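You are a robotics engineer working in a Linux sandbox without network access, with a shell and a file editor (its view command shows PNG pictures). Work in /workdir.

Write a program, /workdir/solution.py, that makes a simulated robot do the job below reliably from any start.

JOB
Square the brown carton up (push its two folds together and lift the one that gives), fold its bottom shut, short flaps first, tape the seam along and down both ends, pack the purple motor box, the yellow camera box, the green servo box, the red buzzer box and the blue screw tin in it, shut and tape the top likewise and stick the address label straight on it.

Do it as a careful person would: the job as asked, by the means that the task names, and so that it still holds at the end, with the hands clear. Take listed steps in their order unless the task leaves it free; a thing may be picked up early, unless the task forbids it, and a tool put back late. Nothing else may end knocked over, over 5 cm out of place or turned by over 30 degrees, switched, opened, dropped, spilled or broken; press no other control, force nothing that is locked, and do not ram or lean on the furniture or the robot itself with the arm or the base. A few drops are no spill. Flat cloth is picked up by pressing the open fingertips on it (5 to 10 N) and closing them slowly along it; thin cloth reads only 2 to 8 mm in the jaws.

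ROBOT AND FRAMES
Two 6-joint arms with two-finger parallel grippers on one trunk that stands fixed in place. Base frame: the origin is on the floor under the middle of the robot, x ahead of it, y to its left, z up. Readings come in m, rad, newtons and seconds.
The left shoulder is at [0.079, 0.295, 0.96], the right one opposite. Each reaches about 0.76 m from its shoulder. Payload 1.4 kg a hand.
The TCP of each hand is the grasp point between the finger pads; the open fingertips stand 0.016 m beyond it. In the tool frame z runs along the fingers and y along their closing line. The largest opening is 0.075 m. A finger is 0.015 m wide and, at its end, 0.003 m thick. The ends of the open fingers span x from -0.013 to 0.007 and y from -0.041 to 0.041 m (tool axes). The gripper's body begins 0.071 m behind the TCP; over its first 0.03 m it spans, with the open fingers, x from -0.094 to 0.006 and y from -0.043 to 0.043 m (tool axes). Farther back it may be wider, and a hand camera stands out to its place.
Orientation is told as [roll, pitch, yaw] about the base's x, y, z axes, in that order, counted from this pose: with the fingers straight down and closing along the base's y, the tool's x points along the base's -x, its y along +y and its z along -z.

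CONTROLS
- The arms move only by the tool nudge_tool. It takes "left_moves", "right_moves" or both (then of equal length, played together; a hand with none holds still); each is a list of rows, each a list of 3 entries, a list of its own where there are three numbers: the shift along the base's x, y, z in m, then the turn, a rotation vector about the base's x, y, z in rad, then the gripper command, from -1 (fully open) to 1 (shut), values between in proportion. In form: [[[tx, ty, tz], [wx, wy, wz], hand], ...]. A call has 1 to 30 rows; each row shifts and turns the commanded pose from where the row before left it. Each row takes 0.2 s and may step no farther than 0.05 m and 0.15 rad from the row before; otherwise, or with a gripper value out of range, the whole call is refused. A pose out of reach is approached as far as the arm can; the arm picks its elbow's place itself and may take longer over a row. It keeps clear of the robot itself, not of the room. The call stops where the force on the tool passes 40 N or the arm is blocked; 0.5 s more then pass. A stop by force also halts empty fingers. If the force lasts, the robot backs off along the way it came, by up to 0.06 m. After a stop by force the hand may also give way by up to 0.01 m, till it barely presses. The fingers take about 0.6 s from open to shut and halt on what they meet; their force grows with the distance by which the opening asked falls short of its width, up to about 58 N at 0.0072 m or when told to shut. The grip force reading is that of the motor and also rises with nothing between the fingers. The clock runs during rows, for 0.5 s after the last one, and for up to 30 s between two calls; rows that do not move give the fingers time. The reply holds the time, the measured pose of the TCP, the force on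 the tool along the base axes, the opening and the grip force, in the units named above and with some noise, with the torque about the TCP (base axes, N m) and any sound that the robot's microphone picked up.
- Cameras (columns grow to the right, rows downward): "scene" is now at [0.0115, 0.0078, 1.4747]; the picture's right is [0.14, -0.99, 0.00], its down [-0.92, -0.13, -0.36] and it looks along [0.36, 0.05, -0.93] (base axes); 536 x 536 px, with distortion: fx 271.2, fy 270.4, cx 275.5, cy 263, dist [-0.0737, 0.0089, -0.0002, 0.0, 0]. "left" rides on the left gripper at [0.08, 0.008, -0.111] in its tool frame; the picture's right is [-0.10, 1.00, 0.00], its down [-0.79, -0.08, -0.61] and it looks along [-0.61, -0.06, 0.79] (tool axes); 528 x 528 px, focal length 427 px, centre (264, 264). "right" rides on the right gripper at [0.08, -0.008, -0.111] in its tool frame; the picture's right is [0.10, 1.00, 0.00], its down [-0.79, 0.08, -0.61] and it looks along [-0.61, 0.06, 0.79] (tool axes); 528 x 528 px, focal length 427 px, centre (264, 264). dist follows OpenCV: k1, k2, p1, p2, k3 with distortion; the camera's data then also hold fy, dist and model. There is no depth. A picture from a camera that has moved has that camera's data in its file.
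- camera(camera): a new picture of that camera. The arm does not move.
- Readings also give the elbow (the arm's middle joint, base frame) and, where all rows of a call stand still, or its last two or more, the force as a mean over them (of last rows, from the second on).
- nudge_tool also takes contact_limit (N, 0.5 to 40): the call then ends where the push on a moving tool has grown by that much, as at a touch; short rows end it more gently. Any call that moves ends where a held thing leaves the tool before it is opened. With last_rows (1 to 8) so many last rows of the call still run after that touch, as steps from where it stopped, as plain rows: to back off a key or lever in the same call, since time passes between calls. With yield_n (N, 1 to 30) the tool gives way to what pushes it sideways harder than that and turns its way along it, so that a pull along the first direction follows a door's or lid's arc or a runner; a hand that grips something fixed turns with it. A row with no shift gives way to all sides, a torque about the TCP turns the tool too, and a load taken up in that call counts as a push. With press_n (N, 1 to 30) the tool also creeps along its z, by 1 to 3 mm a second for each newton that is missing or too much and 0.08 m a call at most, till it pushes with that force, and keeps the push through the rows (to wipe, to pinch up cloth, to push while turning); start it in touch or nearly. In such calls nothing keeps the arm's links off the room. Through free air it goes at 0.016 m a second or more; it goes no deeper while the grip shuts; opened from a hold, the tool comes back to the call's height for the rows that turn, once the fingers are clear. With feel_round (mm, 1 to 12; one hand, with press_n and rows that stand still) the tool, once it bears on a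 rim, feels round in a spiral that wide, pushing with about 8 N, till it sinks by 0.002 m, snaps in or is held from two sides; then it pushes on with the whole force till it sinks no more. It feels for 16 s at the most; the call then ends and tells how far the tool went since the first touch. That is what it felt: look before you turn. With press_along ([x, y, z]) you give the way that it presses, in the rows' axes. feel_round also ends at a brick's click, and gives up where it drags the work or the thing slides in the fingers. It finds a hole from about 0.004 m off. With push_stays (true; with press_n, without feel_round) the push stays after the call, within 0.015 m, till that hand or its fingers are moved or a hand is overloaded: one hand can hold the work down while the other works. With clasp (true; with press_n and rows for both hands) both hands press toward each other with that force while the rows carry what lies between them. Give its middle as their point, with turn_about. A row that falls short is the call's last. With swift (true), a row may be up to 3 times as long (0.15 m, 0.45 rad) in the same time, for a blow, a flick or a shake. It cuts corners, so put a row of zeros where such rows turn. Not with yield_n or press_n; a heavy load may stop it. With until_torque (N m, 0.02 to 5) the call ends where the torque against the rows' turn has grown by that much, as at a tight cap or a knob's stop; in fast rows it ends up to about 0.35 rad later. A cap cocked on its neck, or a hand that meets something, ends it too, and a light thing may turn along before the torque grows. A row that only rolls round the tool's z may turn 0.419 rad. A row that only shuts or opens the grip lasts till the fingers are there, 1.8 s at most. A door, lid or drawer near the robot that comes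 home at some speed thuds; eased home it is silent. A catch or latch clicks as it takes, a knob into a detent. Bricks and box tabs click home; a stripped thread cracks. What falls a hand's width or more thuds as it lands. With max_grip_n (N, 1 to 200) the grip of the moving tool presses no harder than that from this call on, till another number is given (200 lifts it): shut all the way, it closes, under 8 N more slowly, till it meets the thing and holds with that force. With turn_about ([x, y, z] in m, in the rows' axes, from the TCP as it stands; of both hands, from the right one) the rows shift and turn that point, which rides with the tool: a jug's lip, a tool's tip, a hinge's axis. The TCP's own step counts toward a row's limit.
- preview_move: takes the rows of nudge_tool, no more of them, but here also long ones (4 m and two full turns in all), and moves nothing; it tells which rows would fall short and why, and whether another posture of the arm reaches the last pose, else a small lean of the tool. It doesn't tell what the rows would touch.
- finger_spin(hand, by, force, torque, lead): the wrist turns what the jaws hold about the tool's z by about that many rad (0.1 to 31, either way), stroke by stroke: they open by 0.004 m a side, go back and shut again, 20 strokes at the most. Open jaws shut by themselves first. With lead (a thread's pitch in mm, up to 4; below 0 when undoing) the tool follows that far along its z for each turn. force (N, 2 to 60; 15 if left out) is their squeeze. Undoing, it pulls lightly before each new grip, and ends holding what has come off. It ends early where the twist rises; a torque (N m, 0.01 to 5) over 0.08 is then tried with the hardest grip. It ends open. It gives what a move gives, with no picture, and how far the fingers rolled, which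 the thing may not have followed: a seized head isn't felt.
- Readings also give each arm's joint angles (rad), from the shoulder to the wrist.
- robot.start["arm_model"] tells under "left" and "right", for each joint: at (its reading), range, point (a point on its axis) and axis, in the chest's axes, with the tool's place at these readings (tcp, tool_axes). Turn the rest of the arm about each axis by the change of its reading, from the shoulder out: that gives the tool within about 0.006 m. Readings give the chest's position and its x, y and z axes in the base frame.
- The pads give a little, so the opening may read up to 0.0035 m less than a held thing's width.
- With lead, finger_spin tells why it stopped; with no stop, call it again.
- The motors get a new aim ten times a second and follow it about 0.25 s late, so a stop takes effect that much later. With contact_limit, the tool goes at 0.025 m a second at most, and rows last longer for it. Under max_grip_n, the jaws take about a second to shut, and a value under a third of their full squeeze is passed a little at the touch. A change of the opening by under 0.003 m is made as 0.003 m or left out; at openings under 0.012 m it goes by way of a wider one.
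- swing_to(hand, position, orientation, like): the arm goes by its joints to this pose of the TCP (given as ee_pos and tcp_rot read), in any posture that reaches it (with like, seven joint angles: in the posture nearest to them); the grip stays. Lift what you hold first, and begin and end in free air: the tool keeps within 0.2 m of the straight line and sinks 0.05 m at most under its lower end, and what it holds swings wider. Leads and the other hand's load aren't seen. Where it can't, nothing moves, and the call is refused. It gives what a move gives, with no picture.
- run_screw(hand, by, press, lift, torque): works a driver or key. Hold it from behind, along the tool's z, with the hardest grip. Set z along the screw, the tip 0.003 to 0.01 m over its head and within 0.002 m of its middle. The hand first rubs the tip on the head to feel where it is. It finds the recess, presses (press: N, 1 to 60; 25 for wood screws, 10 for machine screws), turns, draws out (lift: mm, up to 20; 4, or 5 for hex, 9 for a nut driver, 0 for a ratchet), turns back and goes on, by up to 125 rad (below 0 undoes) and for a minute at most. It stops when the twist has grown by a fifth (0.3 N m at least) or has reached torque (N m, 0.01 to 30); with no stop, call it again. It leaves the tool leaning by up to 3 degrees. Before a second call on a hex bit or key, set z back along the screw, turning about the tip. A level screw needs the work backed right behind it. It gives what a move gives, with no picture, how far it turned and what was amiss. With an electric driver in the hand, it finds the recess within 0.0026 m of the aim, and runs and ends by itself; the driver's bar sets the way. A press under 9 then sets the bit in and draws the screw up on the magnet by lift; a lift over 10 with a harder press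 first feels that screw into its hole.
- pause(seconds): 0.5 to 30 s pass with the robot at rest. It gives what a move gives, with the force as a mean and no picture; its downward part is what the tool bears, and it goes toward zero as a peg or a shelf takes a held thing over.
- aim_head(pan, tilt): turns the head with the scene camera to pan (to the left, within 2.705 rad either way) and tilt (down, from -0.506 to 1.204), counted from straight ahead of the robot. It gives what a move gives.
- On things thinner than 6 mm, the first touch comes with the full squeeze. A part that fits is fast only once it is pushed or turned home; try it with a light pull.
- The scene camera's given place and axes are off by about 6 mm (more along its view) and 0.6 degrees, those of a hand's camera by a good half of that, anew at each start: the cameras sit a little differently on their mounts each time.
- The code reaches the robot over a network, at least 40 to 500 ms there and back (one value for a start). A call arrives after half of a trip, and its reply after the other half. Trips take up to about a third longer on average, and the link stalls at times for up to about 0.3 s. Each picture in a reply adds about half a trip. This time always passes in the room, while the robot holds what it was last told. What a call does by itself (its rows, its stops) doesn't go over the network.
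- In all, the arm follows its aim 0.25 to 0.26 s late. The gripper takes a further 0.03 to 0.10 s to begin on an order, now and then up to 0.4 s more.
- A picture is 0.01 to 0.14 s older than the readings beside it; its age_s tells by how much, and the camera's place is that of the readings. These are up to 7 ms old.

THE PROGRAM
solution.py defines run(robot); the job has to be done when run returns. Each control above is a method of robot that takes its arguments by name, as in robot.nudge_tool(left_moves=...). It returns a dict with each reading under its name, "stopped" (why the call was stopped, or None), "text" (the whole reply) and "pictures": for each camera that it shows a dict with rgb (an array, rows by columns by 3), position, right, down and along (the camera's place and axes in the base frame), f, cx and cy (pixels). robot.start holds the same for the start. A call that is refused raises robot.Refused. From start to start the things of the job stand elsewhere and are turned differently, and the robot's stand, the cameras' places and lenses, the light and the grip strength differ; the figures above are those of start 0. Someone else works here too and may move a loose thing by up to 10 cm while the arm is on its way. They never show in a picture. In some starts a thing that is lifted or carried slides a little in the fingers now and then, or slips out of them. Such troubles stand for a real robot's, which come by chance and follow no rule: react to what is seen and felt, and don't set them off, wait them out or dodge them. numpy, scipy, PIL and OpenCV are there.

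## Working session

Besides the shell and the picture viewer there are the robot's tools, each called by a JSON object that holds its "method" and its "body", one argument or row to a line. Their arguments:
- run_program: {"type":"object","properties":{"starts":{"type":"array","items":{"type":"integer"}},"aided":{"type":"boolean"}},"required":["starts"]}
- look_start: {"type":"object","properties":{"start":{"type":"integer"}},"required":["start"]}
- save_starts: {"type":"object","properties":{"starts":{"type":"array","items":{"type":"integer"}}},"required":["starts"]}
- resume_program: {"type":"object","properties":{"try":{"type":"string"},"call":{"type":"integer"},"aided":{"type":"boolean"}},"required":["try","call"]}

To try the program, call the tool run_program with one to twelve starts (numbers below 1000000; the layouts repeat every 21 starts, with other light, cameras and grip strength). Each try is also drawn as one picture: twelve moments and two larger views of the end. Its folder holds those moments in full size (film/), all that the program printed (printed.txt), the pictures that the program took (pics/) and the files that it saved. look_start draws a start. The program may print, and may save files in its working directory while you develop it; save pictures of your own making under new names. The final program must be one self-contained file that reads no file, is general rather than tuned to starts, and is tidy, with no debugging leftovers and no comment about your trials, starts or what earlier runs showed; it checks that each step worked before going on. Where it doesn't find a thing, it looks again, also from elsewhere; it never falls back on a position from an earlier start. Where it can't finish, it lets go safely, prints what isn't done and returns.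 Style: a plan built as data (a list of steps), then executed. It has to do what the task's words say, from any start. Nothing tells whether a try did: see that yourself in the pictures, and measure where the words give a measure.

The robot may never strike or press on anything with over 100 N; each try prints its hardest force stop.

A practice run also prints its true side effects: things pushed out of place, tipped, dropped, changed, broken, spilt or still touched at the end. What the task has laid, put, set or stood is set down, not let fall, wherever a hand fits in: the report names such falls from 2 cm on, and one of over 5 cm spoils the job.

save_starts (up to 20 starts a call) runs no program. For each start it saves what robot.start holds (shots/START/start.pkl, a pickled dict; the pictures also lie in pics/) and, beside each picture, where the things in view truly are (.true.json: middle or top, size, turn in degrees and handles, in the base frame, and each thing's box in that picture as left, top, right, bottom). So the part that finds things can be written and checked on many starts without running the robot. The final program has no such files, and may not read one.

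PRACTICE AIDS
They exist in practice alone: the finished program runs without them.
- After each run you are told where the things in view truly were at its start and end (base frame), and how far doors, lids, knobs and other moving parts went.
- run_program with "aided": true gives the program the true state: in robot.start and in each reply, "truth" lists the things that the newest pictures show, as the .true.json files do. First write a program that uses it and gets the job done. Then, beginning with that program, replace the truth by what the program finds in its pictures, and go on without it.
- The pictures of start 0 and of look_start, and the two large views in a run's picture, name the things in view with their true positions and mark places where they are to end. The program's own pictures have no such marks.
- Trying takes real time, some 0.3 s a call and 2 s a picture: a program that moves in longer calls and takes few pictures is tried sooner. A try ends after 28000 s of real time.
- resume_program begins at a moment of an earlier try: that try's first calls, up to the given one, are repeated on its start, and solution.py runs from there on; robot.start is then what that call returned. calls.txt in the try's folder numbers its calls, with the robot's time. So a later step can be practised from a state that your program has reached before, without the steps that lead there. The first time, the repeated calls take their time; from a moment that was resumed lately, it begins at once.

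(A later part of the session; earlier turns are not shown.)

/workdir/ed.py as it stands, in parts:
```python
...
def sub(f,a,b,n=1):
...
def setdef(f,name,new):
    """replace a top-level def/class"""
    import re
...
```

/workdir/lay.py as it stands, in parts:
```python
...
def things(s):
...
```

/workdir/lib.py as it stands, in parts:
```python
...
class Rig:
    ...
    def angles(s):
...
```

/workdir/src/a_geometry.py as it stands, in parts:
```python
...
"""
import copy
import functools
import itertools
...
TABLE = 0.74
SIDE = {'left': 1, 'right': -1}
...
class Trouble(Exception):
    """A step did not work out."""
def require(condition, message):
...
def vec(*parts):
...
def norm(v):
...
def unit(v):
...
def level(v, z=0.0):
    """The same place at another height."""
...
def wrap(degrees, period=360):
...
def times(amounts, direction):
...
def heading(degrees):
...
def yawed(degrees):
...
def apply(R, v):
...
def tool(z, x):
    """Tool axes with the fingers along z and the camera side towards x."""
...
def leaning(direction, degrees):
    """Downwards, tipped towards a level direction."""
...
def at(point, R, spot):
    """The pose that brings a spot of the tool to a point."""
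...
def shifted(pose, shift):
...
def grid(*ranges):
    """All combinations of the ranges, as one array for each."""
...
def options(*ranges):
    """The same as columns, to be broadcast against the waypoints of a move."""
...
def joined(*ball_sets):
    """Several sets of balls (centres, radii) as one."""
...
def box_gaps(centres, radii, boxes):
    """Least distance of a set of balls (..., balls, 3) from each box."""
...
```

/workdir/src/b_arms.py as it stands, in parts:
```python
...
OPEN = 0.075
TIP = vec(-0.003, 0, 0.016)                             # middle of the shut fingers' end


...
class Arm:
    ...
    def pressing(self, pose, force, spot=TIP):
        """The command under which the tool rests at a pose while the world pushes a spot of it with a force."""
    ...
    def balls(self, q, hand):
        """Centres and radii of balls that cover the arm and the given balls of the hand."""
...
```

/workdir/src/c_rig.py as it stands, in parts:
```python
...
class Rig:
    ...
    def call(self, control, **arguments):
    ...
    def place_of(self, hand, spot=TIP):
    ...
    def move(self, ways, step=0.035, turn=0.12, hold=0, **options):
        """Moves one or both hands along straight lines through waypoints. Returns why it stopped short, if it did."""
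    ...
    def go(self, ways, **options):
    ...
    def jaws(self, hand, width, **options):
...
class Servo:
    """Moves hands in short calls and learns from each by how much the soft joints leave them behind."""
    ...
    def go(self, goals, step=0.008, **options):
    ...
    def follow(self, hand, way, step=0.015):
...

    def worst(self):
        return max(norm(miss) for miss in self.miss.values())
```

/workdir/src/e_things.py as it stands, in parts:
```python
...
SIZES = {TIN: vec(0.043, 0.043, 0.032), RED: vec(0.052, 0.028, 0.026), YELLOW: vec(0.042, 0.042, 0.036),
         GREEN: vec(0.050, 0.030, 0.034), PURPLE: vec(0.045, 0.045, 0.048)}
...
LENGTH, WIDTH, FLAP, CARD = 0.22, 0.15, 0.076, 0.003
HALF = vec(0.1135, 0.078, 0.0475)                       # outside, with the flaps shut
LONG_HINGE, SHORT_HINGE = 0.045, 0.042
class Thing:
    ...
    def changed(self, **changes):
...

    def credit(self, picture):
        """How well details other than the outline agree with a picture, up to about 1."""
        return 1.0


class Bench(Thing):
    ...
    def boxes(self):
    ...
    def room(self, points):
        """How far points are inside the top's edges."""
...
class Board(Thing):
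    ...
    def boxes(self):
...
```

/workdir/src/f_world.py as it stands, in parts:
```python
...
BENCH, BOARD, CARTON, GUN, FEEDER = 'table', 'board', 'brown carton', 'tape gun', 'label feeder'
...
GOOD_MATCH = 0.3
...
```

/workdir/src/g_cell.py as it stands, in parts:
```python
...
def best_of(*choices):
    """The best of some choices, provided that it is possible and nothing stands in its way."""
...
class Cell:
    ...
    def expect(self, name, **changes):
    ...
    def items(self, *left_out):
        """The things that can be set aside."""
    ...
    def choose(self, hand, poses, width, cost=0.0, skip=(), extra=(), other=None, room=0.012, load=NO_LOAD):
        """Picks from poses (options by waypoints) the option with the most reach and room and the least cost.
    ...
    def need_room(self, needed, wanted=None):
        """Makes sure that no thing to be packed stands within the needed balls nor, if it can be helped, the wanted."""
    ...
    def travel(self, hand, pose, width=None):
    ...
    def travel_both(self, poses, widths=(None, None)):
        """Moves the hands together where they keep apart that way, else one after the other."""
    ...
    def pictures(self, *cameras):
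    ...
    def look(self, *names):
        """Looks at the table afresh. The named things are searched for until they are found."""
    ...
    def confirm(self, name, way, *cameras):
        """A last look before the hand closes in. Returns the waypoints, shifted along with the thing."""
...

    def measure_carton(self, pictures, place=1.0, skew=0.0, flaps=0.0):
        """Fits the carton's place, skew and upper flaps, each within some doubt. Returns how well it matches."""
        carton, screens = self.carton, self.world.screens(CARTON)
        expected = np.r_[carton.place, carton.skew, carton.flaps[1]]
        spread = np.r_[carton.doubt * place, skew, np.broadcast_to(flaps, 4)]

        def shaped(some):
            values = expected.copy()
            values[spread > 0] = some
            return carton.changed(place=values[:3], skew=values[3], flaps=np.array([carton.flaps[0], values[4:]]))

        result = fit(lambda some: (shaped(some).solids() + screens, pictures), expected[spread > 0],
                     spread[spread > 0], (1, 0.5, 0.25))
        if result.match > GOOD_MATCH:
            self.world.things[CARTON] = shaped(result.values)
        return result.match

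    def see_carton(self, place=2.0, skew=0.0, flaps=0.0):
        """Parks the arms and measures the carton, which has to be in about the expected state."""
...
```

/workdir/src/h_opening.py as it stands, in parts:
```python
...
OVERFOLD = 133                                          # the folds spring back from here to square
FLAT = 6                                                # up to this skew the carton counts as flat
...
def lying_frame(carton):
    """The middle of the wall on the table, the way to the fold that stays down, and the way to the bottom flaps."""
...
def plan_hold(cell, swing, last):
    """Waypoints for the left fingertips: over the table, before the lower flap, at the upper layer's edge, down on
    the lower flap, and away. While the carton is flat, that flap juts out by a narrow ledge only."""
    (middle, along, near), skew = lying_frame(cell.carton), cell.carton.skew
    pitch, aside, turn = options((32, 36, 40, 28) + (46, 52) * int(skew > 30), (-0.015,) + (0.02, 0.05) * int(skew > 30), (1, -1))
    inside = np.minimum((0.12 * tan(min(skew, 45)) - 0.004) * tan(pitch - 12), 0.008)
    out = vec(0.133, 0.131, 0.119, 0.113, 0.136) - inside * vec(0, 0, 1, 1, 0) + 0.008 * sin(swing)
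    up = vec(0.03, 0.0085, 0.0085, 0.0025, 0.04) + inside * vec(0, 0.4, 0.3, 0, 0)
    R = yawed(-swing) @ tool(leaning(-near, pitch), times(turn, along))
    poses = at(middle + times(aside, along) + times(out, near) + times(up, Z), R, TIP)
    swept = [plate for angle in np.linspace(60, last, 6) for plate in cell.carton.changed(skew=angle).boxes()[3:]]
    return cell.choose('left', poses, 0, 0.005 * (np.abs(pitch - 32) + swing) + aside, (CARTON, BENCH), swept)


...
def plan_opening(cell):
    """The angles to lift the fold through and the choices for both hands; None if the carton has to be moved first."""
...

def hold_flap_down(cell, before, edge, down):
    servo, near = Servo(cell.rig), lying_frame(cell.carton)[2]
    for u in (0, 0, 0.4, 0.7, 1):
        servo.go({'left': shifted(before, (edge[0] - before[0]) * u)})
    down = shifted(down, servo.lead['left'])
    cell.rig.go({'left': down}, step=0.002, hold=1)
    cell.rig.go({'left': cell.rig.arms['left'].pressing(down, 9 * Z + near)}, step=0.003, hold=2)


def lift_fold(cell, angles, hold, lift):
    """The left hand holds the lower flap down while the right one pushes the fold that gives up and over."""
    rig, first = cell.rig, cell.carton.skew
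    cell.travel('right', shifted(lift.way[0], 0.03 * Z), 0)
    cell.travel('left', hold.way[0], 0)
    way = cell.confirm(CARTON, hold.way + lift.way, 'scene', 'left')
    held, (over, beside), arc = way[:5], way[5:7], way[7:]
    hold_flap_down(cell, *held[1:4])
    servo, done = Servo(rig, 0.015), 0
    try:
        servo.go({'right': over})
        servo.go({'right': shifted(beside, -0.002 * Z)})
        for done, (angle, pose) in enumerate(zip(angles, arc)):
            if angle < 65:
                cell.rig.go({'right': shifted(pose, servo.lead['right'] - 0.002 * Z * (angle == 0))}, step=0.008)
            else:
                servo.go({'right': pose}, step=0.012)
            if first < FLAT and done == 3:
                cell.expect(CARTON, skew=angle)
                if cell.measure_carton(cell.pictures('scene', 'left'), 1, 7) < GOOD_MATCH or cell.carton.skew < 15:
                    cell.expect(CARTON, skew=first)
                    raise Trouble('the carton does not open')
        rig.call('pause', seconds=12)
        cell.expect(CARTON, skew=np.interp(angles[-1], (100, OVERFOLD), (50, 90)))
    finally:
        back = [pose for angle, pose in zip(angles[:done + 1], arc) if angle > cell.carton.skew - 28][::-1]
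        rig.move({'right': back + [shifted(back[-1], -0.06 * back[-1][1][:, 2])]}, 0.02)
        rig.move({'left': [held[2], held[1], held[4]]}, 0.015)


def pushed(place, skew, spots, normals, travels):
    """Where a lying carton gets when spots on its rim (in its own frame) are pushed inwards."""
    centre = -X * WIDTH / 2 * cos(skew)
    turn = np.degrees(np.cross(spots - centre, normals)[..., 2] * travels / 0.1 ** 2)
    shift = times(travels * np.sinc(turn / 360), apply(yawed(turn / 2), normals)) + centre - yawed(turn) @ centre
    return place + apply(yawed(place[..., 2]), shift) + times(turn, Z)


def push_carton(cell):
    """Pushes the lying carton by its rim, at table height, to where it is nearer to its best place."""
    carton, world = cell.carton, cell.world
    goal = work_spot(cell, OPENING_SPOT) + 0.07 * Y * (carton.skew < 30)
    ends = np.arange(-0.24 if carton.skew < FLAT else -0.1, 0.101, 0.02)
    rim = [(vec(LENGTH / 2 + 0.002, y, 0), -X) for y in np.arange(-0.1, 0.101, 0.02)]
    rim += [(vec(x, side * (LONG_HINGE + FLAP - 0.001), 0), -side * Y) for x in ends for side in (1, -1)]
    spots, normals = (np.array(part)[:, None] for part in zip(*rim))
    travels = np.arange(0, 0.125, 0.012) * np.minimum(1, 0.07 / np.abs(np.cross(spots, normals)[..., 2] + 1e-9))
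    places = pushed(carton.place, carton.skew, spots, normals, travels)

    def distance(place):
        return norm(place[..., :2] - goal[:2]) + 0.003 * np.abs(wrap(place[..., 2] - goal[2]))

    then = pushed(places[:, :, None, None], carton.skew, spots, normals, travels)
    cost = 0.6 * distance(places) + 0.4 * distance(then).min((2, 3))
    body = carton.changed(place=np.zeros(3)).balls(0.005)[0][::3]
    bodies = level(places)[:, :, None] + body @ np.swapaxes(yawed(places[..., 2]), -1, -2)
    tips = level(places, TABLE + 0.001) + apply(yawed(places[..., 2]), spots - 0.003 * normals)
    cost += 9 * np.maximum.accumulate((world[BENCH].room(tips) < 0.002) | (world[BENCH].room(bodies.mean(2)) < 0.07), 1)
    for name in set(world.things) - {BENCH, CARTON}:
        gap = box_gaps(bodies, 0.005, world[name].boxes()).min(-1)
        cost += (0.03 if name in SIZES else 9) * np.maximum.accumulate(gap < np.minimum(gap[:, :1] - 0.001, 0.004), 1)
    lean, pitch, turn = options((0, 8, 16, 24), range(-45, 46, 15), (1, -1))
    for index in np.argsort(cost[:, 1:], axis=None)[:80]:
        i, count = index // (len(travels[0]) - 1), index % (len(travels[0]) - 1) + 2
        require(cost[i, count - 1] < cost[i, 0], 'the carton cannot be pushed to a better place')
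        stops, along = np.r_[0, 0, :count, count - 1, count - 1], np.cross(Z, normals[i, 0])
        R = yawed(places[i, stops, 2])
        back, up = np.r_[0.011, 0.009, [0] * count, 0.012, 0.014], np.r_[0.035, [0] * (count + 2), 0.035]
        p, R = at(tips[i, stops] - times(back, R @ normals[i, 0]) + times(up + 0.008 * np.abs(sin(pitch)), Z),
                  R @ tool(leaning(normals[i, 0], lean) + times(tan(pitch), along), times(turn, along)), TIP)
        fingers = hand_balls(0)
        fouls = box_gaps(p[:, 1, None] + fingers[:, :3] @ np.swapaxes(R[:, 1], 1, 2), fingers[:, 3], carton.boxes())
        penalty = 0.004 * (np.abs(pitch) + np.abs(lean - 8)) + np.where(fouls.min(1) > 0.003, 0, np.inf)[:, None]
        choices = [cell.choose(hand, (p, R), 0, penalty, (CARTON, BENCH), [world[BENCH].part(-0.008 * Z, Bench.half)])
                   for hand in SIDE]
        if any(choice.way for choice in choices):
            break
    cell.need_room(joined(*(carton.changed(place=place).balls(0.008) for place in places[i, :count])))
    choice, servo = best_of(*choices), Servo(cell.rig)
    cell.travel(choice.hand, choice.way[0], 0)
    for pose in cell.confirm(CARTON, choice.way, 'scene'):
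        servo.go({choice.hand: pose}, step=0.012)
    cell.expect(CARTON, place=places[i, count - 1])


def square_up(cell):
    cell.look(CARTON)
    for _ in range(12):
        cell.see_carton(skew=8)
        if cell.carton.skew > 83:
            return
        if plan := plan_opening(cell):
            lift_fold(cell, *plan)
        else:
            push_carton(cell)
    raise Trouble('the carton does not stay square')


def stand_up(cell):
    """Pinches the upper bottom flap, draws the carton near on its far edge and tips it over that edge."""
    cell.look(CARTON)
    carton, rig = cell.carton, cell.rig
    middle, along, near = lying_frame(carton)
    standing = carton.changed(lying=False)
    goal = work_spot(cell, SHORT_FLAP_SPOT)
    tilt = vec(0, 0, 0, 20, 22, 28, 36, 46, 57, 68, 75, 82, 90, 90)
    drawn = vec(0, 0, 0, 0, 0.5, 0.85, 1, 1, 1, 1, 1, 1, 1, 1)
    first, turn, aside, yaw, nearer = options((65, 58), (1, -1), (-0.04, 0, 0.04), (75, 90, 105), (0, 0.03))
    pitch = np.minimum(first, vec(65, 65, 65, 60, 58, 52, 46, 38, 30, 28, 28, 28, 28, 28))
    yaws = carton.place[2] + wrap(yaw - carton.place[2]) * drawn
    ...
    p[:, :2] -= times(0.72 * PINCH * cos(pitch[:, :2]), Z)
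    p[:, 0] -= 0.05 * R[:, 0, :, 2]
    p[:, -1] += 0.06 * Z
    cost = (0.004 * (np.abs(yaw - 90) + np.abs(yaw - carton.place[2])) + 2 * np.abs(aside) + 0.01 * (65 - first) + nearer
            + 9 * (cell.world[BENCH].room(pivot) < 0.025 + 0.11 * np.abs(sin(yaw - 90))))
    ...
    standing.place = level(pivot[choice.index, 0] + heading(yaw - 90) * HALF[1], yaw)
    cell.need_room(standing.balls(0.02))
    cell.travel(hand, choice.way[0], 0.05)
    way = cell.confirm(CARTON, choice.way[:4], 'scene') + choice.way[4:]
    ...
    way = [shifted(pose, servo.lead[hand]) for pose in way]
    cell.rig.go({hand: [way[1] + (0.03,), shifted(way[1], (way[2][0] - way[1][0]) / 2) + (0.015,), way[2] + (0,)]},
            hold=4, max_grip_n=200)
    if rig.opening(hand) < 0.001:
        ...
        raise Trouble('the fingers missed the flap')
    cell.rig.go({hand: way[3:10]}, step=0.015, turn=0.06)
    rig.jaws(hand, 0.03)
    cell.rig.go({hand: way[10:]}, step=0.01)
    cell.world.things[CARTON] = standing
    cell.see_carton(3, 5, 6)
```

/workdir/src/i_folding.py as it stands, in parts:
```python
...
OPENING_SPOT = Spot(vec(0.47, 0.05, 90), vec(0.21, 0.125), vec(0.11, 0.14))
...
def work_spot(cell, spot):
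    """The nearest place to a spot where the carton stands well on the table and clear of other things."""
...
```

```bash
cd /workdir && cat dry.py && cat tail.py && cat x0.py && cat ed.py && cat build.py && cat pv.py && cat dv.py
```

```text
"""kinematic dry run of the PLAN on the modelled layouts"""
from dv import *
import sys,traceback
V=False
class Dry:
    def __init__(s):
        s.start=pickle.load(open('/workdir/shots/0/start.pkl','rb')); s.r=dict(s.start); s.A={h:Arm(h) for h in SIDE}; s.t=0
        s.P={h:(np.array(s.r[h+'_ee_pos']),Rotation.from_euler('xyz',s.r[h+'_tcp_rot']).as_matrix()@DOWN) for h in SIDE}; s.low=9
    def rep(s,**k):
        for h,(p,R) in s.P.items(): s.r[h+'_ee_pos']=p; s.r[h+'_tcp_rot']=Rotation.from_matrix(R@DOWN).as_euler('xyz'); s.r[h+'_joint angles']=np.insert(s.A[h].joints(p,R),2,0)
        return {**s.r,'stopped':None,**k}
    def nudge_tool(s,left_moves=None,right_moves=None,contact_limit=None,**k):
        if contact_limit: return s.rep(stopped='touch')
        s.t+=0.2*len(left_moves or right_moves)+0.7
        for h,M in(('left',left_moves),('right',right_moves)):
            for d,w,gr in M or []:
                assert norm(d)<=0.05 and norm(w)<=0.15,('row',d,w); p,R=s.P[h]; s.P[h]=p+d,spin(w)@R; m=s.A[h].reach(s.P[h])
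                if m<-0.02 : s.low=min(s.low,m)
                if m<-5: raise Trouble('DRY out of reach '+h)
                s.r[h+'_opening']=(1-gr)/2*OPEN if gr<1 else s.shut(h)
        return s.rep()
    def shut(s,h):
        p=s.P[h][0]; c=s.cell
        if h in c.notes: return c.notes[h][2]
        for n in c.items():
            if norm(c.world[n].pose()[0]-p)<0.025: return c.world[n].size[0]
        if h=='right' and('grip' in c.notes or GUN in c.world.things and norm(c.world[GUN].pose()[0]-p)<0.08): return HANDLE
        return 0.003
    def pause(s,seconds): s.t+=seconds; return s.rep()
    def aim_head(s,**k): return s.rep()
Cell.pictures=lambda s,*c:[None]
Cell.follow=lambda s,n,p:True
Cell.confirm=lambda s,n,w,*c:w
Cell.measure_carton=lambda s,*a,**k:1
Cell.see_flap_pair=lambda s:(s.park(),s.carton.flaps[1,s.flap_pair()])[1]
import dv
dv.measure_grip=lambda *a:None
Roller.felt=lambda s,n:0
_rg=Roller.go
def rg(s,*a,**k): m=s.middle; a=list(a); a[4:5]=[min(x,0.01) for x in a[4:5]]; _rg(s,*a,**k); s.middle=m
Roller.go=rg
_in=[False]
def _inc(c,n,p): _in[0]=not _in[0]; return not _in[0]
dv.in_carton=_inc
_sa=dv.set_aside
def sa(c,n,k=None): p=c.world[n].place; _sa(c,n,k); LOG.append(f"aside {n.split()[0]} {norm((c.world[n].place-p)[:2]):.2f}")
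dv.set_aside=sa
_pc=dv.push_carton
def pc(c): _pc(c); LOG.append('push %.2f,%.2f,%.0f'%tuple(c.carton.place)); PICS.append(topview(c.world,'push'))
dv.push_carton=pc; PICS=[]
_ch=Cell.choose
def ch(s,hand,poses,width,cost=0.0,skip=(),extra=(),other=None,room=0.012,load=NO_LOAD):
    global WHY
    r=_ch(s,hand,poses,width,cost,skip,extra,other,room,load)
    if not r.way:
        arm=s.rig.arms[hand]; p,R=poses[0],np.broadcast_to(poses[1],poses[0].shape+(3,)); q=arm.joints(p,R); M=arm.margin(q); m=M.min(1); ok=m>0.03; i=m.argmax()
        WHY=f'{hand} m{m.max():.2f}@{M[i].argmin()}/{M.shape[1]} q{q[i,M[i].argmin()].round(2)} n{ok.sum()}/{len(ok)}'
        if ok.any():
            names=['plate','trunk']+[n for n,t in s.world.things.items() if n not in tuple(skip)+tuple(SIZES) for b in t.boxes()]+['extra']*len(extra)+['arm']
            G=arm.gaps(q[ok],np.vstack([s.hand(hand,width),load]),s.world.boxes(*skip,*SIZES)+list(extra),other); i=G.min((1,2)).argmax(); w,k=np.unravel_index(G[i].argmin(),G[i].shape); WHY+=f' gap {G[i].min():.3f} {names[k]}@{w}'
    return r
Cell.choose=ch
_bo=dv.best_of
def bo(*C):
    b=max(C,key=lambda c:c.score); f=sys._getframe(1).f_code.co_name
    if not b.way: raise Trouble('no pose in '+f+' '+WHY)
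    b=_bo(*C); m=Arm(b.hand).reach((np.array([w[0] for w in b.way]),np.array([w[1] for w in b.way]))).min()
    if m<0.1 or V: LOG.append(f'{f}:{b.hand[0]} m{m:.2f}'+(f' s{b.score:.2f}' if V else ''))
    return b
dv.best_of=bo
class Stop(Exception): pass
def _raise(c): raise Stop()
def dry(s,first=1,last=99):
    global LOG
    r=Dry(); c=Cell(r); r.cell=c; c.world=layout(s); c.padding=0; ims=[]; out=[]; t0=time.time()
    for i,st in enumerate(PLAN):
        if i<first or i>last: continue
        LOG=[]; r.low=9; _in[0]=False; why=None
        try: why=carry_out(c,st)
        except Stop as e:
            why='@'+'/'.join(f.name+':'+str(f.lineno) for f in traceback.extract_tb(e.__context__.__traceback__)[1:5])
        if LOG or why or r.low<0: out.append(f"[{i}] "+', '.join(LOG)+(f' LOW {r.low:.2f}' if r.low<0 else '')+(' FAIL '+why if why else ''))
        if i in(1,5,8,11,22) or why: ims.append(topview(c.world,f'{s}:{i}'))
        if why: break
    print(s,f'{r.t:.0f}s/{time.time()-t0:.0f}s',' '.join(out),flush=True); return ims,c
if __name__=='__main__':
    dv.print=lambda *a:LOG.append('<'+str(a[0]).split(': ',1)[-1]+'>'); dv.let_go_safely=_raise; A=[int(a) for a in sys.argv[1:]] or [s for s in range(21) if s!=13]; V=len(A)==1; ims=[]
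    for s in A: I=dry(s,1,int(os.environ.get('LAST',99)))[0]; ims+=PICS*V+I if V else I[-1:]
    sheet(ims,4)


# ===== development tail (not part of the final program) =====
import pickle, sys, time, traceback
np.set_printoptions(precision=3, suppress=True, linewidth=200)
class Proxy:
    def __init__(s, robot): s.robot, s.start, s.n, s.truth, s.log = robot, robot.start, 0, {}, open('log.txt', 'w'); s.note(robot.start)
    def note(s, r):
        if r.get('truth') and r.get('pictures'): s.last = r['truth']; s.truth.update({t['name']: t for t in r['truth']})
    def tip(s, h, r):
        if not CELL[0]: return ''
        g = CELL[0].rig; g.reply.update(r); return ','.join(f'{v:.1f}' for v in (g.place_of(h) - Z * TABLE) * 1000)
    def __getattr__(s, k):
        def f(**a):
            st = [f'{x.name}:{x.lineno}' for x in traceback.extract_stack()[:-1] if x.filename.endswith('solution.py') and x.name not in ('run', 'carry_out', 'call', 'move', '<lambda>', '<listcomp>', 'go', 'picture', 'pictures', 'nudge', 'jaws')][-2:]
            r = getattr(s.robot, k)(**a); s.n += 1; s.note(r)
            x = {q: v for q, v in r.items() if 'heard' in q or 'reach' in q}
            F = ' '.join(f"{h[0]}F{np.round(r[h+'_ft_force']).astype(int)} o{r[h+'_opening']*1000:.1f} {s.tip(h, r)}" for h in SIDE if h + '_moves' in a)
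            print(s.n, f"{r.get('clock',0):.0f}", a.get('camera', k if k != 'nudge_tool' else len(a.get('left_moves') or a['right_moves'])), '/'.join(st), F, (r.get('stopped') or '')[:60], x or '', file=s.log, flush=True)
            if (r.get('stopped') and 'contact_limit' not in a) or x: print('   !', s.n, st[-2:], (r.get('stopped') or '')[:70], str(list(x.values()))[:90] if x else '')
            return r
        return f
def carton_true(T):
    A = []; B = []; W = {'front': (-Y * 0.0765, X), 'back': (Y * 0.0765, -X), 'left': (X * 0.112, Y), 'right': (-X * 0.112, -Y)}
    for t in T:
        n = t['name'].split()
        if n[0] != 'brown' or len(n) < 4 or n[2] not in W: continue
        c, ax = W[n[2]]
        if n[3] == 'wall': a = c; b = t['centre']; ax = -Z
        else: s = -1 if n[3] == 'bottom' else 1; a = c + Z * s * (0.045 if n[2] in ('front', 'back') else 0.042); b = t['pivot']; ax = -s * ax
        for k in (-0.06, 0.06): A.append(a + k * ax); B.append(np.array(b) + k * np.array(t['axis']))
    if len(A) < 4: return None
    A = np.array(A); B = np.array(B); R = Rotation.align_vectors(B - B.mean(0), A - A.mean(0))[0].as_matrix()
    return B.mean(0) - R @ A.mean(0), R
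def tell(cell, look=False):
    P = cell.rig.robot; c = cell.world.things.get(CARTON)
    if look: cell.rig.call('camera', camera='scene')
    s = '' if not c else f'mine {c.place[0]:.3f},{c.place[1]:.3f},{c.place[2]:.0f} sk{c.skew:.0f} fl{c.flaps[1].round().astype(int)}'
    if P.truth:
        f = carton_true(P.last); t = P.truth['brown carton']
        if c and c.lying or not f: s += f" | true {t['centre'][:2]} {t['yaw']+180:.0f}"
        else: s += f" | true {f[0][0]:.3f},{f[0][1]:.3f},{f[0][2]:.3f},{bearing(f[1][:,0]):.0f} up{f[1][2,2]:.2f}"
        s += ' ' + ' '.join(f"{''.join(w[0] for w in t['name'][13:].split()[:2]).upper()}{t['now']:.0f}" for t in sorted(P.last, key=lambda t: t['name'][-9:]) if 'now' in t and abs(t['now']) > 0.5)
    return s
class Loader(pickle.Unpickler):
    def find_class(s, m, n): return globals()[n] if n in globals() and isinstance(globals()[n], type) and m == __name__ else super().find_class(m, n)
class Saver(pickle.Pickler):
    def persistent_id(s, o): return 'robot' if isinstance(o, Proxy) else None
def save(cell, name):
    cell.rig.reply.pop('pictures', None)
    with open(f'{name}.pkl', 'wb') as f: Saver(f).dump((cell, cell.rig.robot.n, cell.rig.robot.truth))
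_Trouble_init = Trouble.__init__
def _ti(s, *a):
    _Trouble_init(s, *a); print('   T', CELL[0].rig.robot.n, a[0][:70], [f'{x.name}:{x.lineno}' for x in traceback.extract_stack()[:-1] if x.filename.endswith('solution.py') and x.name not in ('run', 'carry_out', 'require', '__init__', 'best_of')][-3:])
Trouble.__init__ = _ti
CELL = [None]; FRESH_LAST = 99
def run(robot):
    P = Proxy(robot); sys.modules.setdefault(__name__, type(sys)(__name__)).__dict__.update(globals())
    resumed = robot.start['clock'] > 1; first, last = (FIRST, LAST) if resumed or not RESUME else (0, FRESH_LAST)
    if resumed:
        L = Loader(open('/workdir/runs/' + RESUME + '.pkl', 'rb')); L.persistent_load = lambda i: P
        cell, P.n, P.truth = L.load(); cell.rig.reply.update(robot.start); P.last = list(P.truth.values())
    else: cell = Cell(P)
    CELL[0] = cell
    if 'before' in globals() and resumed: before(cell)
    for i, step in enumerate(PLAN):
        if not first <= i <= last: continue
        t0 = time.process_time(); why = carry_out(cell, step)
        print(f"[{i}] c{P.n} {cell.rig.reply['clock']:.0f}s cpu{time.process_time()-t0:.0f} {step.text[:22]}: {tell(cell)}", flush=True)
        if why: print('FAILED', why); save(cell, 'fail'); break
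        save(cell, f's{i}')
    if 'after' in globals(): after(cell)
def _wrap_see(name):
    f=getattr(Cell,name)
    def g(s,*a,**k):
        DEPTH[0]+=1
        try: r=f(s,*a,**k)
        finally: DEPTH[0]-=1
        if not DEPTH[0]: n=s.rig.robot.n; print('   see',n,tell(s)); save(s,f'c{n}')
        return r
    setattr(Cell,name,g)
DEPTH=[0]; _wrap_see('see_carton'); _wrap_see('see_flap_pair')
import glob
def sub(f,a,b,n=1):
    f=glob.glob('/workdir/src/'+f+'*')[0]; s=open(f).read(); assert s.count(a)==n,(f,a[:60],s.count(a)); open(f,'w').write(s.replace(a,b))
def setdef(f,name,new):
    """replace a top-level def/class"""
    import re
    f=glob.glob('/workdir/src/'+f+'*')[0]; s=open(f).read(); m=re.search(r'^(def|class) '+name+r'\b.*?(?=^\S|\Z)',s,re.S|re.M); assert m,name
    tail=m.group(0)[len(m.group(0).rstrip('\n')):]; open(f,'w').write(s[:m.start()]+new.strip('\n')+tail+s[m.end():])
"""build.py final | build.py FIRST LAST [RESUME] ; extra dev code in x.py"""
import sys,mods,os,re
s=mods.source(); a=sys.argv[1:]
if a[0]!='final':
    s+=open('/workdir/tail.py').read()+f"FIRST,LAST,RESUME={a[0]},{a[1]},{a[2] if len(a)>2 else None!r}\n"+open('/workdir/x.py').read()
    if len(a)>2:
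        d,n=a[2].split('/'); print([l[:40] for l in open(f'/workdir/runs/{d}/printed.txt') if l.startswith(f'[{n[1:]}]')])
open('/workdir/solution.py','w').write(s); compile(s,'s','exec')
"""pv.py [run] cols size call[:x,y,w] ... : montage of the pictures taken at these calls"""
import sys,glob,cv2,numpy as np,os
def files(d):
    C=[int(l.split()[0]) for l in open(d+'/log.txt') if l.split()[2] in('scene','left','right')]
    F=sorted([f for f in glob.glob(d+'/pics/*.png') if not os.path.basename(f).startswith('000_')],key=lambda f:int(os.path.basename(f).split('_')[0]))
    return dict(zip(C[::-1],F[::-1]))
if __name__=='__main__':
    a=sys.argv[1:]; d=sorted(glob.glob('/workdir/runs/*'))[-1]
    if '_' in a[0]: d='/workdir/runs/'+a.pop(0)
    cols,size=int(a[0]),int(a[1]); M=files(d); I=[]
    for t in a[2:]:
        c,*r=t.split(':'); im=cv2.imread(M[int(c)])
        if r: x,y,w=map(int,r[0].split(',')); im=im[y:y+w,x:x+w]
        im=cv2.resize(im,(size,size),interpolation=cv2.INTER_CUBIC); cv2.putText(im,c,(4,18),0,0.6,(255,255,255),2); I.append(im)
    I+=[I[0]*0]*(-len(I)%cols); cv2.imwrite('/workdir/v/a.png',np.vstack([np.hstack(I[i:i+cols]) for i in range(0,len(I),cols)]))
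"""dev helpers: exec the modules, load calibration data, draw overlays"""
import mods,pickle,time,os
exec(mods.source(os.environ.get('MODS','[a-y]_*.py')))
np.set_printoptions(precision=4,suppress=True,linewidth=170)
class Fake:
    def __init__(s): s.start=pickle.load(open('/workdir/shots/0/start.pkl','rb'))
def truth_of(D):
    T={}
    for d in D:
        for t in d[3]: T[t['name']]=t
    return T
def true_things(T):
    o={n:vec(*T[n]['centre'][:2],T[n]['yaw']) for n in SIZES if n in T}
    for k,n,d in((CARTON,'brown carton',180),(FEEDER,'address label',-90),(GUN,'red tape gun',0)):
        if n in T: o[k]=vec(*T[n]['centre'][:2],T[n]['yaw']+d)
    return o
def load(s):
    D=pickle.load(open(f'runs/085_start{s}/cal.pkl','rb')); g=Rig(Fake()); P=[]
    for n,d,j,t in D[:-1]:
        p=g.placed(Picture(n,d,j.get(n)))
        for h,a in g.arms.items(): a.hide_in(p,j[h],OPEN)
        P.append(p)
    return g,P,true_things(truth_of(D))
def errs(w,o,align=False):
    K=[k for k in o if k in w.things]; A=np.array([w[k].place for k in K]); B=np.array([o[k] for k in K]); a=0; t=0
    if align:
        a0,b0=A[:,:2].mean(0),B[:,:2].mean(0); u,v=A[:,:2]-a0,B[:,:2]-b0; a=np.degrees(np.arctan2((u[:,0]*v[:,1]-u[:,1]*v[:,0]).sum(),(u*v).sum())); A=np.c_[u@yawed(a)[:2,:2].T+b0,A[:,2]+a]
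    return ' '.join(f"{k.split()[0][:3]} {d[0]*1000:.0f},{d[1]*1000:.0f},{0 if k==TIN else wrap(d[2],360 if k not in SIZES else 180 if k in(RED,GREEN) else 90):.0f}" for k,d in zip(K,A-B))
def draw(solids,pic,crop=None,k=2):
    x,y,w=crop or (0,0,pic.rgb.shape[0]); im=np.clip(cv2.resize(pic.image[y:y+w,x:x+w,::-1]*(0.6+0.4*pic.clear[y:y+w,x:x+w,None]),None,fx=k,fy=k,interpolation=cv2.INTER_CUBIC)*235,0,255).astype(np.uint8).copy(); o=Outline(solids,pic)
    for p,u in zip(o.pixels,o.outer): cv2.circle(im,tuple(int(v) for v in ((p-(x,y)+0.5)*k-0.5).round()),1,(255,0,255) if u else (255,255,0),-1)
    return im
def sheet(ims,cols,size=None):
    if size: ims=[cv2.resize(i,(size,size*i.shape[0]//i.shape[1]),interpolation=cv2.INTER_AREA) for i in ims]
    ims=ims+[ims[0]*0]*(-len(ims)%cols); cv2.imwrite('/workdir/v/a.png',np.vstack([np.hstack(ims[i:i+cols]) for i in range(0,len(ims),cols)]))
def layout(s):
    W=pickle.load(open('/workdir/v/worlds.pkl','rb'))[s]; mk={BENCH:Bench,BOARD:Board,CARTON:Carton,GUN:Gun,FEEDER:Feeder}
    return World({k:(mk[k]() if k in mk else Item(k)).changed(place=p) for k,p in W.items()})
def topview(w,tag='',marks=(),S=400):
    im=np.full((int(0.66*S),int(1.1*S),3),255,np.uint8); px=lambda P:np.round(np.c_[(0.55-P[:,1])*S,(0.86-P[:,0])*S]).astype(np.int32)
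    C={'table':(200,230,200),'card':(120,160,200),'purple':(160,40,140),'yellow':(0,220,220),'green':(0,150,0),'red':(0,0,220),'blue':(220,60,0),'tape':(0,120,220),'white':(190,190,190),'dark':(0,0,0),None:(60,60,60)}
    for t in sorted(w.things.values(),key=lambda t:t.height):
        for so in t.solids(): h=cv2.convexHull(px(so.corners.reshape(-1,3))); cv2.fillConvexPoly(im,h,C[so.colour]); cv2.polylines(im,[h],True,(70,70,70),1)
    for x in(.3,.5,.7):
        for y in(-.3,0,.3): cv2.drawMarker(im,tuple(int(v) for v in px(np.array([[x,y]]))[0]),(255,0,255),0,6)
    for m in marks: cv2.circle(im,tuple(int(v) for v in px(np.array([m]))[0]),3,(0,0,0),-1)
    cv2.putText(im,str(tag),(5,20),0,0.6,(0,0,0),2); return im
import sys
class _L(pickle.Unpickler):
    def find_class(s,m,n): return globals()[n] if n in globals() and isinstance(globals()[n],type) and not m.startswith(('numpy','builtins','scipy','copyreg')) else super().find_class(m,n)
    def persistent_load(s,i): return None
def ck(name): return _L(open('/workdir/runs/'+name+'.pkl','rb')).load()
import json,pv
def pic_at(run,call,cell):
    f=pv.files('/workdir/runs/'+run)[call]; d=json.load(open(f[:-4]+'.json')); d['rgb']=cv2.imread(f)[...,::-1].copy()
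    return cell.rig.placed(Picture('scene',d,None))
```

```bash
cd /workdir && cat > e2.py <<'EOF'
from ed import *
import re,glob
sub('a','import copy\n','import contextlib\nimport copy\n')
sub('c','''    def worst(self):''','''    def press(self, ways, forces, spot=TIP, step=0.01, **options):
        """Moves along waypoints while the world pushes a spot of each hand with a force, which sets the depth."""
        self.rig.go({hand: [self.rig.arms[hand].pressing(shifted(pose, self.lead[hand]), forces[hand], spot)
                            for pose in way] for hand, way in ways.items()}, step=step, **options)
        for hand, way in ways.items():
            miss, normal = self.rig.pose(hand)[0] - way[-1][0], unit(forces[hand])
            self.miss[hand] = miss - normal * (miss @ normal)
            self.lead[hand] = np.clip(self.lead[hand] - 0.6 * self.miss[hand], -self.limit, self.limit)

    def worst(self):''')
sub('b','''TIP = vec(-0.003, 0, 0.016)                             # middle of the shut fingers' end
''','''TIP = vec(-0.003, 0, 0.016)                             # the middle of the fingers' end
CORNER = vec(0.006, 0, 0.016)                           # its corner on the camera's side
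''')
sub('e','''    def credit(self, picture):
        """How well details''','''    def surroundings(self, radius):
        """Balls over the ground under and around the thing."""
        centres, radii = self.balls(radius)
        return level(centres, TABLE + 0.02), radii

    def credit(self, picture):
        """How well details''')
sub('g','''    def measure_carton(self, pictures''','''    def approach_carton(self, ways, widths, *cameras):
        """Brings both hands to their first waypoints and has a last look. Returns the corrected waypoints."""
        self.travel_both({hand: way[0] for hand, way in ways.items()}, widths)
        both = iter(self.confirm(CARTON, sum(ways.values(), []), 'scene', *cameras))
        return {hand: [next(both) for _ in way] for hand, way in ways.items()}

    def measure_carton(self, pictures''')

# ---- opening
sub('h','''    pitch, aside, turn = options((32, 36, 40, 28) + (46, 52) * int(skew > 30), (-0.015,) + (0.02, 0.05) * int(skew > 30), (1, -1))
''','''    roomy = int(skew > 30)
    pitch, aside, turn = options((32, 36, 40, 28) + (46, 52) * roomy, (-0.015,) + (0.02, 0.05) * roomy, (1, -1))
''')
sub('h','up = vec(0.03, 0.0085, 0.0085, 0.0025, 0.04) + inside * vec(0, 0.4, 0.3, 0, 0)','up = vec(0.03, 0.0068, 0.0068, 0.0025, 0.04) + inside * vec(0, 0.6, 0.5, 0, 0)')
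setdef('h','hold_flap_down','''
def hold_flap_down(cell, before, edge, down):
    """Slides the left fingertips in over the lower flap and presses on it. The height at which they come to rest
    tells whether they have landed on the upper layer or on the table instead."""
    rig, servo, near, rise = cell.rig, Servo(cell.rig), lying_frame(cell.carton)[2], 0.0
    for attempt in range(3):
        if attempt:
            rig.go({'left': shifted(edge, servo.lead['left'] + 0.003 * Z)}, step=0.008)
        for u in (0, 0, 0.4, 0.7, 1):
            servo.go({'left': shifted(before, (edge[0] - before[0]) * u + rise * Z)})
        pose = shifted(down, servo.lead['left'])
        rig.go({'left': pose}, step=0.002, hold=1)
        rig.go({'left': rig.arms['left'].pressing(pose, 9 * Z + near)}, step=0.003, hold=2)
        error = rig.place_of('left')[2] - TABLE - CARD
        if abs(error) < 0.0027 or cell.carton.skew > 3 * FLAT:
            break
        rise -= 0.0015 * np.sign(error)
''')
setdef('h','lift_fold','''
def lift_fold(cell, angles, hold, lift):
    """The left hand holds the lower flap down while the right one pushes the fold that gives up and over."""
    rig, first = cell.rig, cell.carton.skew
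    ways = cell.approach_carton({'right': [shifted(lift.way[0], 0.03 * Z)] + lift.way, 'left': hold.way}, (0, 0), 'left')
    held, (_, over, beside, *arc) = ways['left'], ways['right']
    servo, done = Servo(rig, 0.015), 0
    hold_flap_down(cell, *held[1:4])
    try:
        servo.follow('right', [over, shifted(beside, -0.002 * Z)], 0.008)
        for done, (angle, pose) in enumerate(zip(angles, arc)):
            if angle < 65:
                rig.go({'right': shifted(pose, servo.lead['right'] - 0.002 * Z * (angle == 0))}, step=0.008)
            else:
                servo.go({'right': pose}, step=0.012)
            if first < FLAT and done == 3:
                cell.expect(CARTON, skew=angle)
                if cell.measure_carton(cell.pictures('scene', 'left'), 1, 7) < GOOD_MATCH or cell.carton.skew < 15:
                    return cell.expect(CARTON, skew=first)
        rig.call('pause', seconds=12)
        cell.expect(CARTON, skew=np.interp(angles[-1], (100, OVERFOLD), (50, 90)))
    finally:
        back = [pose for angle, pose in zip(angles[:done + 1], arc) if angle > cell.carton.skew - 28][::-1] or [over]
        rig.move({'right': back + [shifted(back[-1], -0.06 * back[-1][1][:, 2])]}, 0.02)
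        rig.move({'left': [held[2], held[1], held[4]]}, 0.015)


def detour(change):
    """How much a change of place (x, y, yaw) amounts to."""
    return norm(change[..., :2]) + 0.003 * np.abs(wrap(change[..., 2]))


def slide_flat_carton(cell):
    """Presses the open fingertips on the flat carton and slides it as near to its best place as there is room."""
    carton, rig, goal = cell.carton, cell.rig, work_spot(cell, OPENING_SPOT) + 0.07 * Y
    fixed = cell.world.boxes(CARTON, BENCH, *cell.items())
    least = np.minimum(box_gaps(*carton.balls(0.005), fixed) - 0.002, 0.005)
    shifts = grid(np.arange(-0.06, 0.061, 0.02), np.arange(-0.1, 0.101, 0.02), range(-40, 41, 10)).T
    x, facing, pitch = options(np.arange(-0.13, 0, 0.03), range(0, 360, 30), (0, 15, 30))
    for shift in shifts[np.argsort(detour(shifts))]:
        require(detour(shift) < detour(carton.place - goal) - 0.015, 'the carton cannot be slid to a better place')
        course = np.linspace(carton.place, carton.place + wrap(goal + shift - carton.place), 7)
        sweep = joined(*(carton.changed(place=place).balls(0.005) for place in course))
        if (box_gaps(*sweep, fixed) > least).all():
            places = course[np.r_[0, 0, :7, 6]]
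            A, heights = yawed(places[:, 2]), 0.007 + np.r_[0.04, 0.008, np.zeros(7), 0.04]
            poses = at(level(places, TABLE) + apply(A, times(x, X)) + times(heights, Z),
                       A @ tool(leaning(heading(facing), pitch), -heading(facing)), CORNER)
            choices = [cell.choose(hand, poses, OPEN, 0.004 * pitch + np.abs(x + 0.07), (CARTON, BENCH)) for hand in SIDE]
            if any(choice.way for choice in choices):
                break
    cell.need_room(sweep, carton.changed(place=course[-1]).surroundings(0.015))
    choice, servo = best_of(*choices), Servo(rig, 0.03)
    cell.travel(choice.hand, choice.way[0], OPEN)
    _, close, *along, away_pose = cell.confirm(CARTON, choice.way, 'scene')
    servo.follow(choice.hand, [close, along[0]])
    for pose in along + along[-1:]:
        servo.press({choice.hand: [pose]}, {choice.hand: 8 * Z}, CORNER, turn=0.06)
    cell.expect(CARTON, place=course[-1])
    rig.go({choice.hand: away_pose}, step=0.01)
''')
sub('h','''"""Pushes the lying carton by its rim, at table height, to where it is nearer to its best place."""''','''"""Pushes the half open carton by its rim, at table height, to where it is nearer to its best place."""''')
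sub('h','''    ends = np.arange(-0.24 if carton.skew < FLAT else -0.1, 0.101, 0.02)
    rim = [(vec(LENGTH / 2 + 0.002, y, 0), -X) for y in np.arange(-0.1, 0.101, 0.02)]
    rim += [(vec(x, side * (LONG_HINGE + FLAP - 0.001), 0), -side * Y) for x in ends for side in (1, -1)]
''','''    marks = np.arange(-0.1, 0.101, 0.02)
    rim = [(vec(LENGTH / 2 + 0.002, y, 0), -X) for y in marks]
    rim += [(vec(x, side * (LONG_HINGE + FLAP - 0.001), 0), -side * Y) for x in marks for side in (1, -1)]
''')
sub('h','''
    def distance(place):
        return norm(place[..., :2] - goal[:2]) + 0.003 * np.abs(wrap(place[..., 2] - goal[2]))

    then''','''    then''')
sub('h','0.6 * distance(places) + 0.4 * distance(then).min((2, 3))','0.6 * detour(places - goal) + 0.4 * detour(then - goal).min((2, 3))')
sub('h','''        cost += (0.03 if name in SIZES else 9) * np.maximum.accumulate(gap < np.minimum(gap[:, :1] - 0.001, 0.004), 1)
''','''        bumps = np.maximum.accumulate(gap < np.minimum(gap[:, :1] - 0.001, 0.004), 1)
        cost += bumps * (0.03 if name in cell.items() else 9)
''')
sub('h','''    cell.need_room(joined(*(carton.changed(place=place).balls(0.008) for place in places[i, :count])))
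''','''    cell.need_room(joined(*(carton.changed(place=place).balls(0.008) for place in places[i, :count])),
                   carton.changed(place=places[i, count - 1]).surroundings(0.025))
''')
sub('h','''    for pose in cell.confirm(CARTON, choice.way, 'scene'):
        servo.go({choice.hand: pose}, step=0.012)
''','''    servo.follow(choice.hand, cell.confirm(CARTON, choice.way, 'scene'), 0.012)
''')
setdef('h','square_up','''
def square_up(cell):
    cell.look(CARTON)
    for attempt in range(12):
        cell.see_carton(skew=8)
        if cell.carton.skew > 86 - attempt / 2:
            return
        if plan := plan_opening(cell):
            lift_fold(cell, *plan)
        elif cell.carton.skew < FLAT:
            slide_flat_carton(cell)
        else:
            push_carton(cell)
    raise Trouble('the carton does not stay square')
''')
sub('h','''def stand_up(cell):
    """Pinches the upper bottom flap, draws the carton near on its far edge and tips it over that edge."""
    cell.look(CARTON)
''','''def tip_over(cell):
    """Pinches the upper bottom flap, draws the carton near on its far edge and tips it over that edge."""
''')
sub('h','''    cell.need_room(standing.balls(0.02))
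''','''    drawn_near = carton.changed(place=standing.place + heading(yaw - 90) * (LONG_HINGE + FLAP - HALF[1]))
    edges = np.linspace(edge, pivot[choice.index, 0], 8)[:, None] + np.linspace(-0.11, 0.11, 9)[:, None] * along
    cell.need_room(joined(standing.balls(0.01), (edges + 0.01 * Z, 0.012)), standing.surroundings(0.03))
''')
sub('h','''    drawn_near = carton.changed(place=standing.place + heading(yaw - 90) * (LONG_HINGE + FLAP - HALF[1]))
''','')
sub('h','''    cell.rig.go({hand: [way[1] + (0.03,), shifted(way[1], (way[2][0] - way[1][0]) / 2) + (0.015,), way[2] + (0,)]},
            hold=4, max_grip_n=200)''','''    rig.go({hand: [way[1] + (0.03,), shifted(way[1], (way[2][0] - way[1][0]) / 2) + (0.015,), way[2] + (0,)]},
           hold=4, max_grip_n=200)''')
sub('h','''    cell.rig.go({hand: way[3:10]}, step=0.015, turn=0.06)
    rig.jaws(hand, 0.03)
    cell.rig.go({hand: way[10:]}, step=0.01)
    cell.world.things[CARTON] = standing
    cell.see_carton(3, 5, 6)
''','''    fallen = carton.changed(place=standing.place - heading(yaw - 90) * (LONG_HINGE + FLAP + HALF[1]))
    cell.outcomes = [standing, carton, fallen]
    rig.go({hand: way[3:10]}, step=0.015, turn=0.06)
    rig.jaws(hand, 0.03)
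    rig.go({hand: way[10:]}, step=0.01)


def stand_up(cell):
    for attempt in range(4):
        cell.look(CARTON)
        if not cell.carton.lying:
            return cell.see_carton(3, 5, 6)
        require(attempt < 3, 'the carton does not stay on end')
        tip_over(cell)
''')
EOF
python e2.py && tail -30 runs/091_start1/log.txt | cut -c1-120; ls runs/091_start1; grep -n "edge = middle" src/h*
```

```text
320 625 2 tape_seam:2356/run_tape:2335 lF[-10   4   2] o0.0 529.6,23.3,172.3  
321 628 10 tape_seam:2356/run_tape:2336 lF[-4  1 12] o0.0 527.9,26.7,168.2  
322 629 3 tape_seam:2356/run_tape:2337 rF[0 0 4] o21.8 282.3,123.8,333.3  
323 631 4 tape_seam:2356/run_tape:2338 rF[-2 -2 -6] o21.8 287.5,122.2,337.4  
324 632 3 run_tape:2339/round_edge:2256 rF[ 0 -2 -2] o21.8 268.9,131.5,334.7  
325 634 2 run_tape:2339/round_edge:2256 rF[ 0 -1 -2] o21.8 262.0,133.3,330.6  
326 635 2 run_tape:2339/round_edge:2256 rF[ 0 -1 -2] o21.8 257.1,133.9,319.0  
327 636 2 tape_seam:2356/run_tape:2340 rF[ 1  0 -2] o21.8 256.2,134.9,307.9  
328 638 2 tape_seam:2356/run_tape:2341 rF[-1  0 -2] o21.8 261.0,132.7,308.9  
329 639 3 tape_seam:2356/run_tape:2342 lF[ 1 -2 14] o0.0 526.6,26.5,167.9 rF[-4  3 -6] o21.8 262.7,131.3,309.2  {'heard'
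330 640 2 tape_seam:2356/run_tape:2344 rF[-6  2 -1] o21.8 265.0,131.2,302.2  
331 642 2 tape_seam:2356/run_tape:2344 rF[-7  3  0] o21.8 267.1,132.6,289.8  {'heard': 'rip'}
332 643 2 tape_seam:2356/run_tape:2344 rF[-7  2  0] o21.8 266.8,132.4,281.9  
333 645 4 tape_seam:2356/run_tape:2346 rF[-4  2 -8] o21.8 286.8,125.0,297.2  {'heard': 'rip, snap'}
334 646 4 tape_seam:2356/run_tape:2346 rF[-4  2 -8] o21.8 305.9,113.3,312.8  
335 648 4 tape_seam:2356/run_tape:2346 rF[-4  3 -9] o21.8 324.2,102.5,324.1  
336 650 4 tape_seam:2356/run_tape:2347 lF[-1  1 11] o0.0 529.6,26.2,170.1 rF[ 0 -2 -7] o21.8 299.1,112.6,325.2  
337 652 7 tape_seam:2356/run_tape:2348 lF[ 0  0 -2] o0.0 527.9,25.0,195.8  
338 656 17 park:1210/travel:1203 lF[3 2 3] o0.0 338.7,421.6,292.5  
339 664 30 lay_gun:2144/travel:1203 rF[-8  2 -8] o21.8 619.9,-330.2,262.3  
340 668 16 lay_gun:2144/travel:1203 rF[-5  2 -4] o21.8 579.5,-400.1,102.6  
341 0 right lay_gun:2147/measure_grip:2092   
342 0 scene lay_gun:2147/measure_grip:2092   
343 672 6 tape_seam:2358/lay_gun:2150 rF[-1 -1 -2] o21.8 578.3,-398.7,48.2  
344 674 4 tape_seam:2358/lay_gun:2150 rF[ 1  0 -2] o21.8 579.7,-399.0,22.3  
345 675 3 tape_seam:2358/lay_gun:2150 rF[-1  0  1] o21.8 580.2,-397.5,9.8  
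346 677 4 tape_seam:2358/lay_gun:2152 rF[ 0 -1  2] o49.8 585.1,-393.0,13.4  
347 678 3 tape_seam:2358/lay_gun:2154 rF[ 0  0 -2] o49.8 583.7,-396.5,85.6  
348 684 21 park:1210/travel:1203 rF[ 3 -1  2] o49.8 342.7,-417.7,298.1  
349 0 scene g:2602/see_carton:1313   
c110.pkl
c138.pkl
c150.pkl
c152.pkl
c153.pkl
c180.pkl
c207.pkl
c230.pkl
c242.pkl
c243.pkl
c263.pkl
c265.pkl
c349.pkl
calls.txt
film
film.png
log.txt
pics
printed.txt
s1.pkl
s2.pkl
s3.pkl
s4.pkl
s5.pkl
s6.pkl
s7.pkl
s8.pkl
solution.py
227:    edge = middle - near * (LONG_HINGE + FLAP)
```

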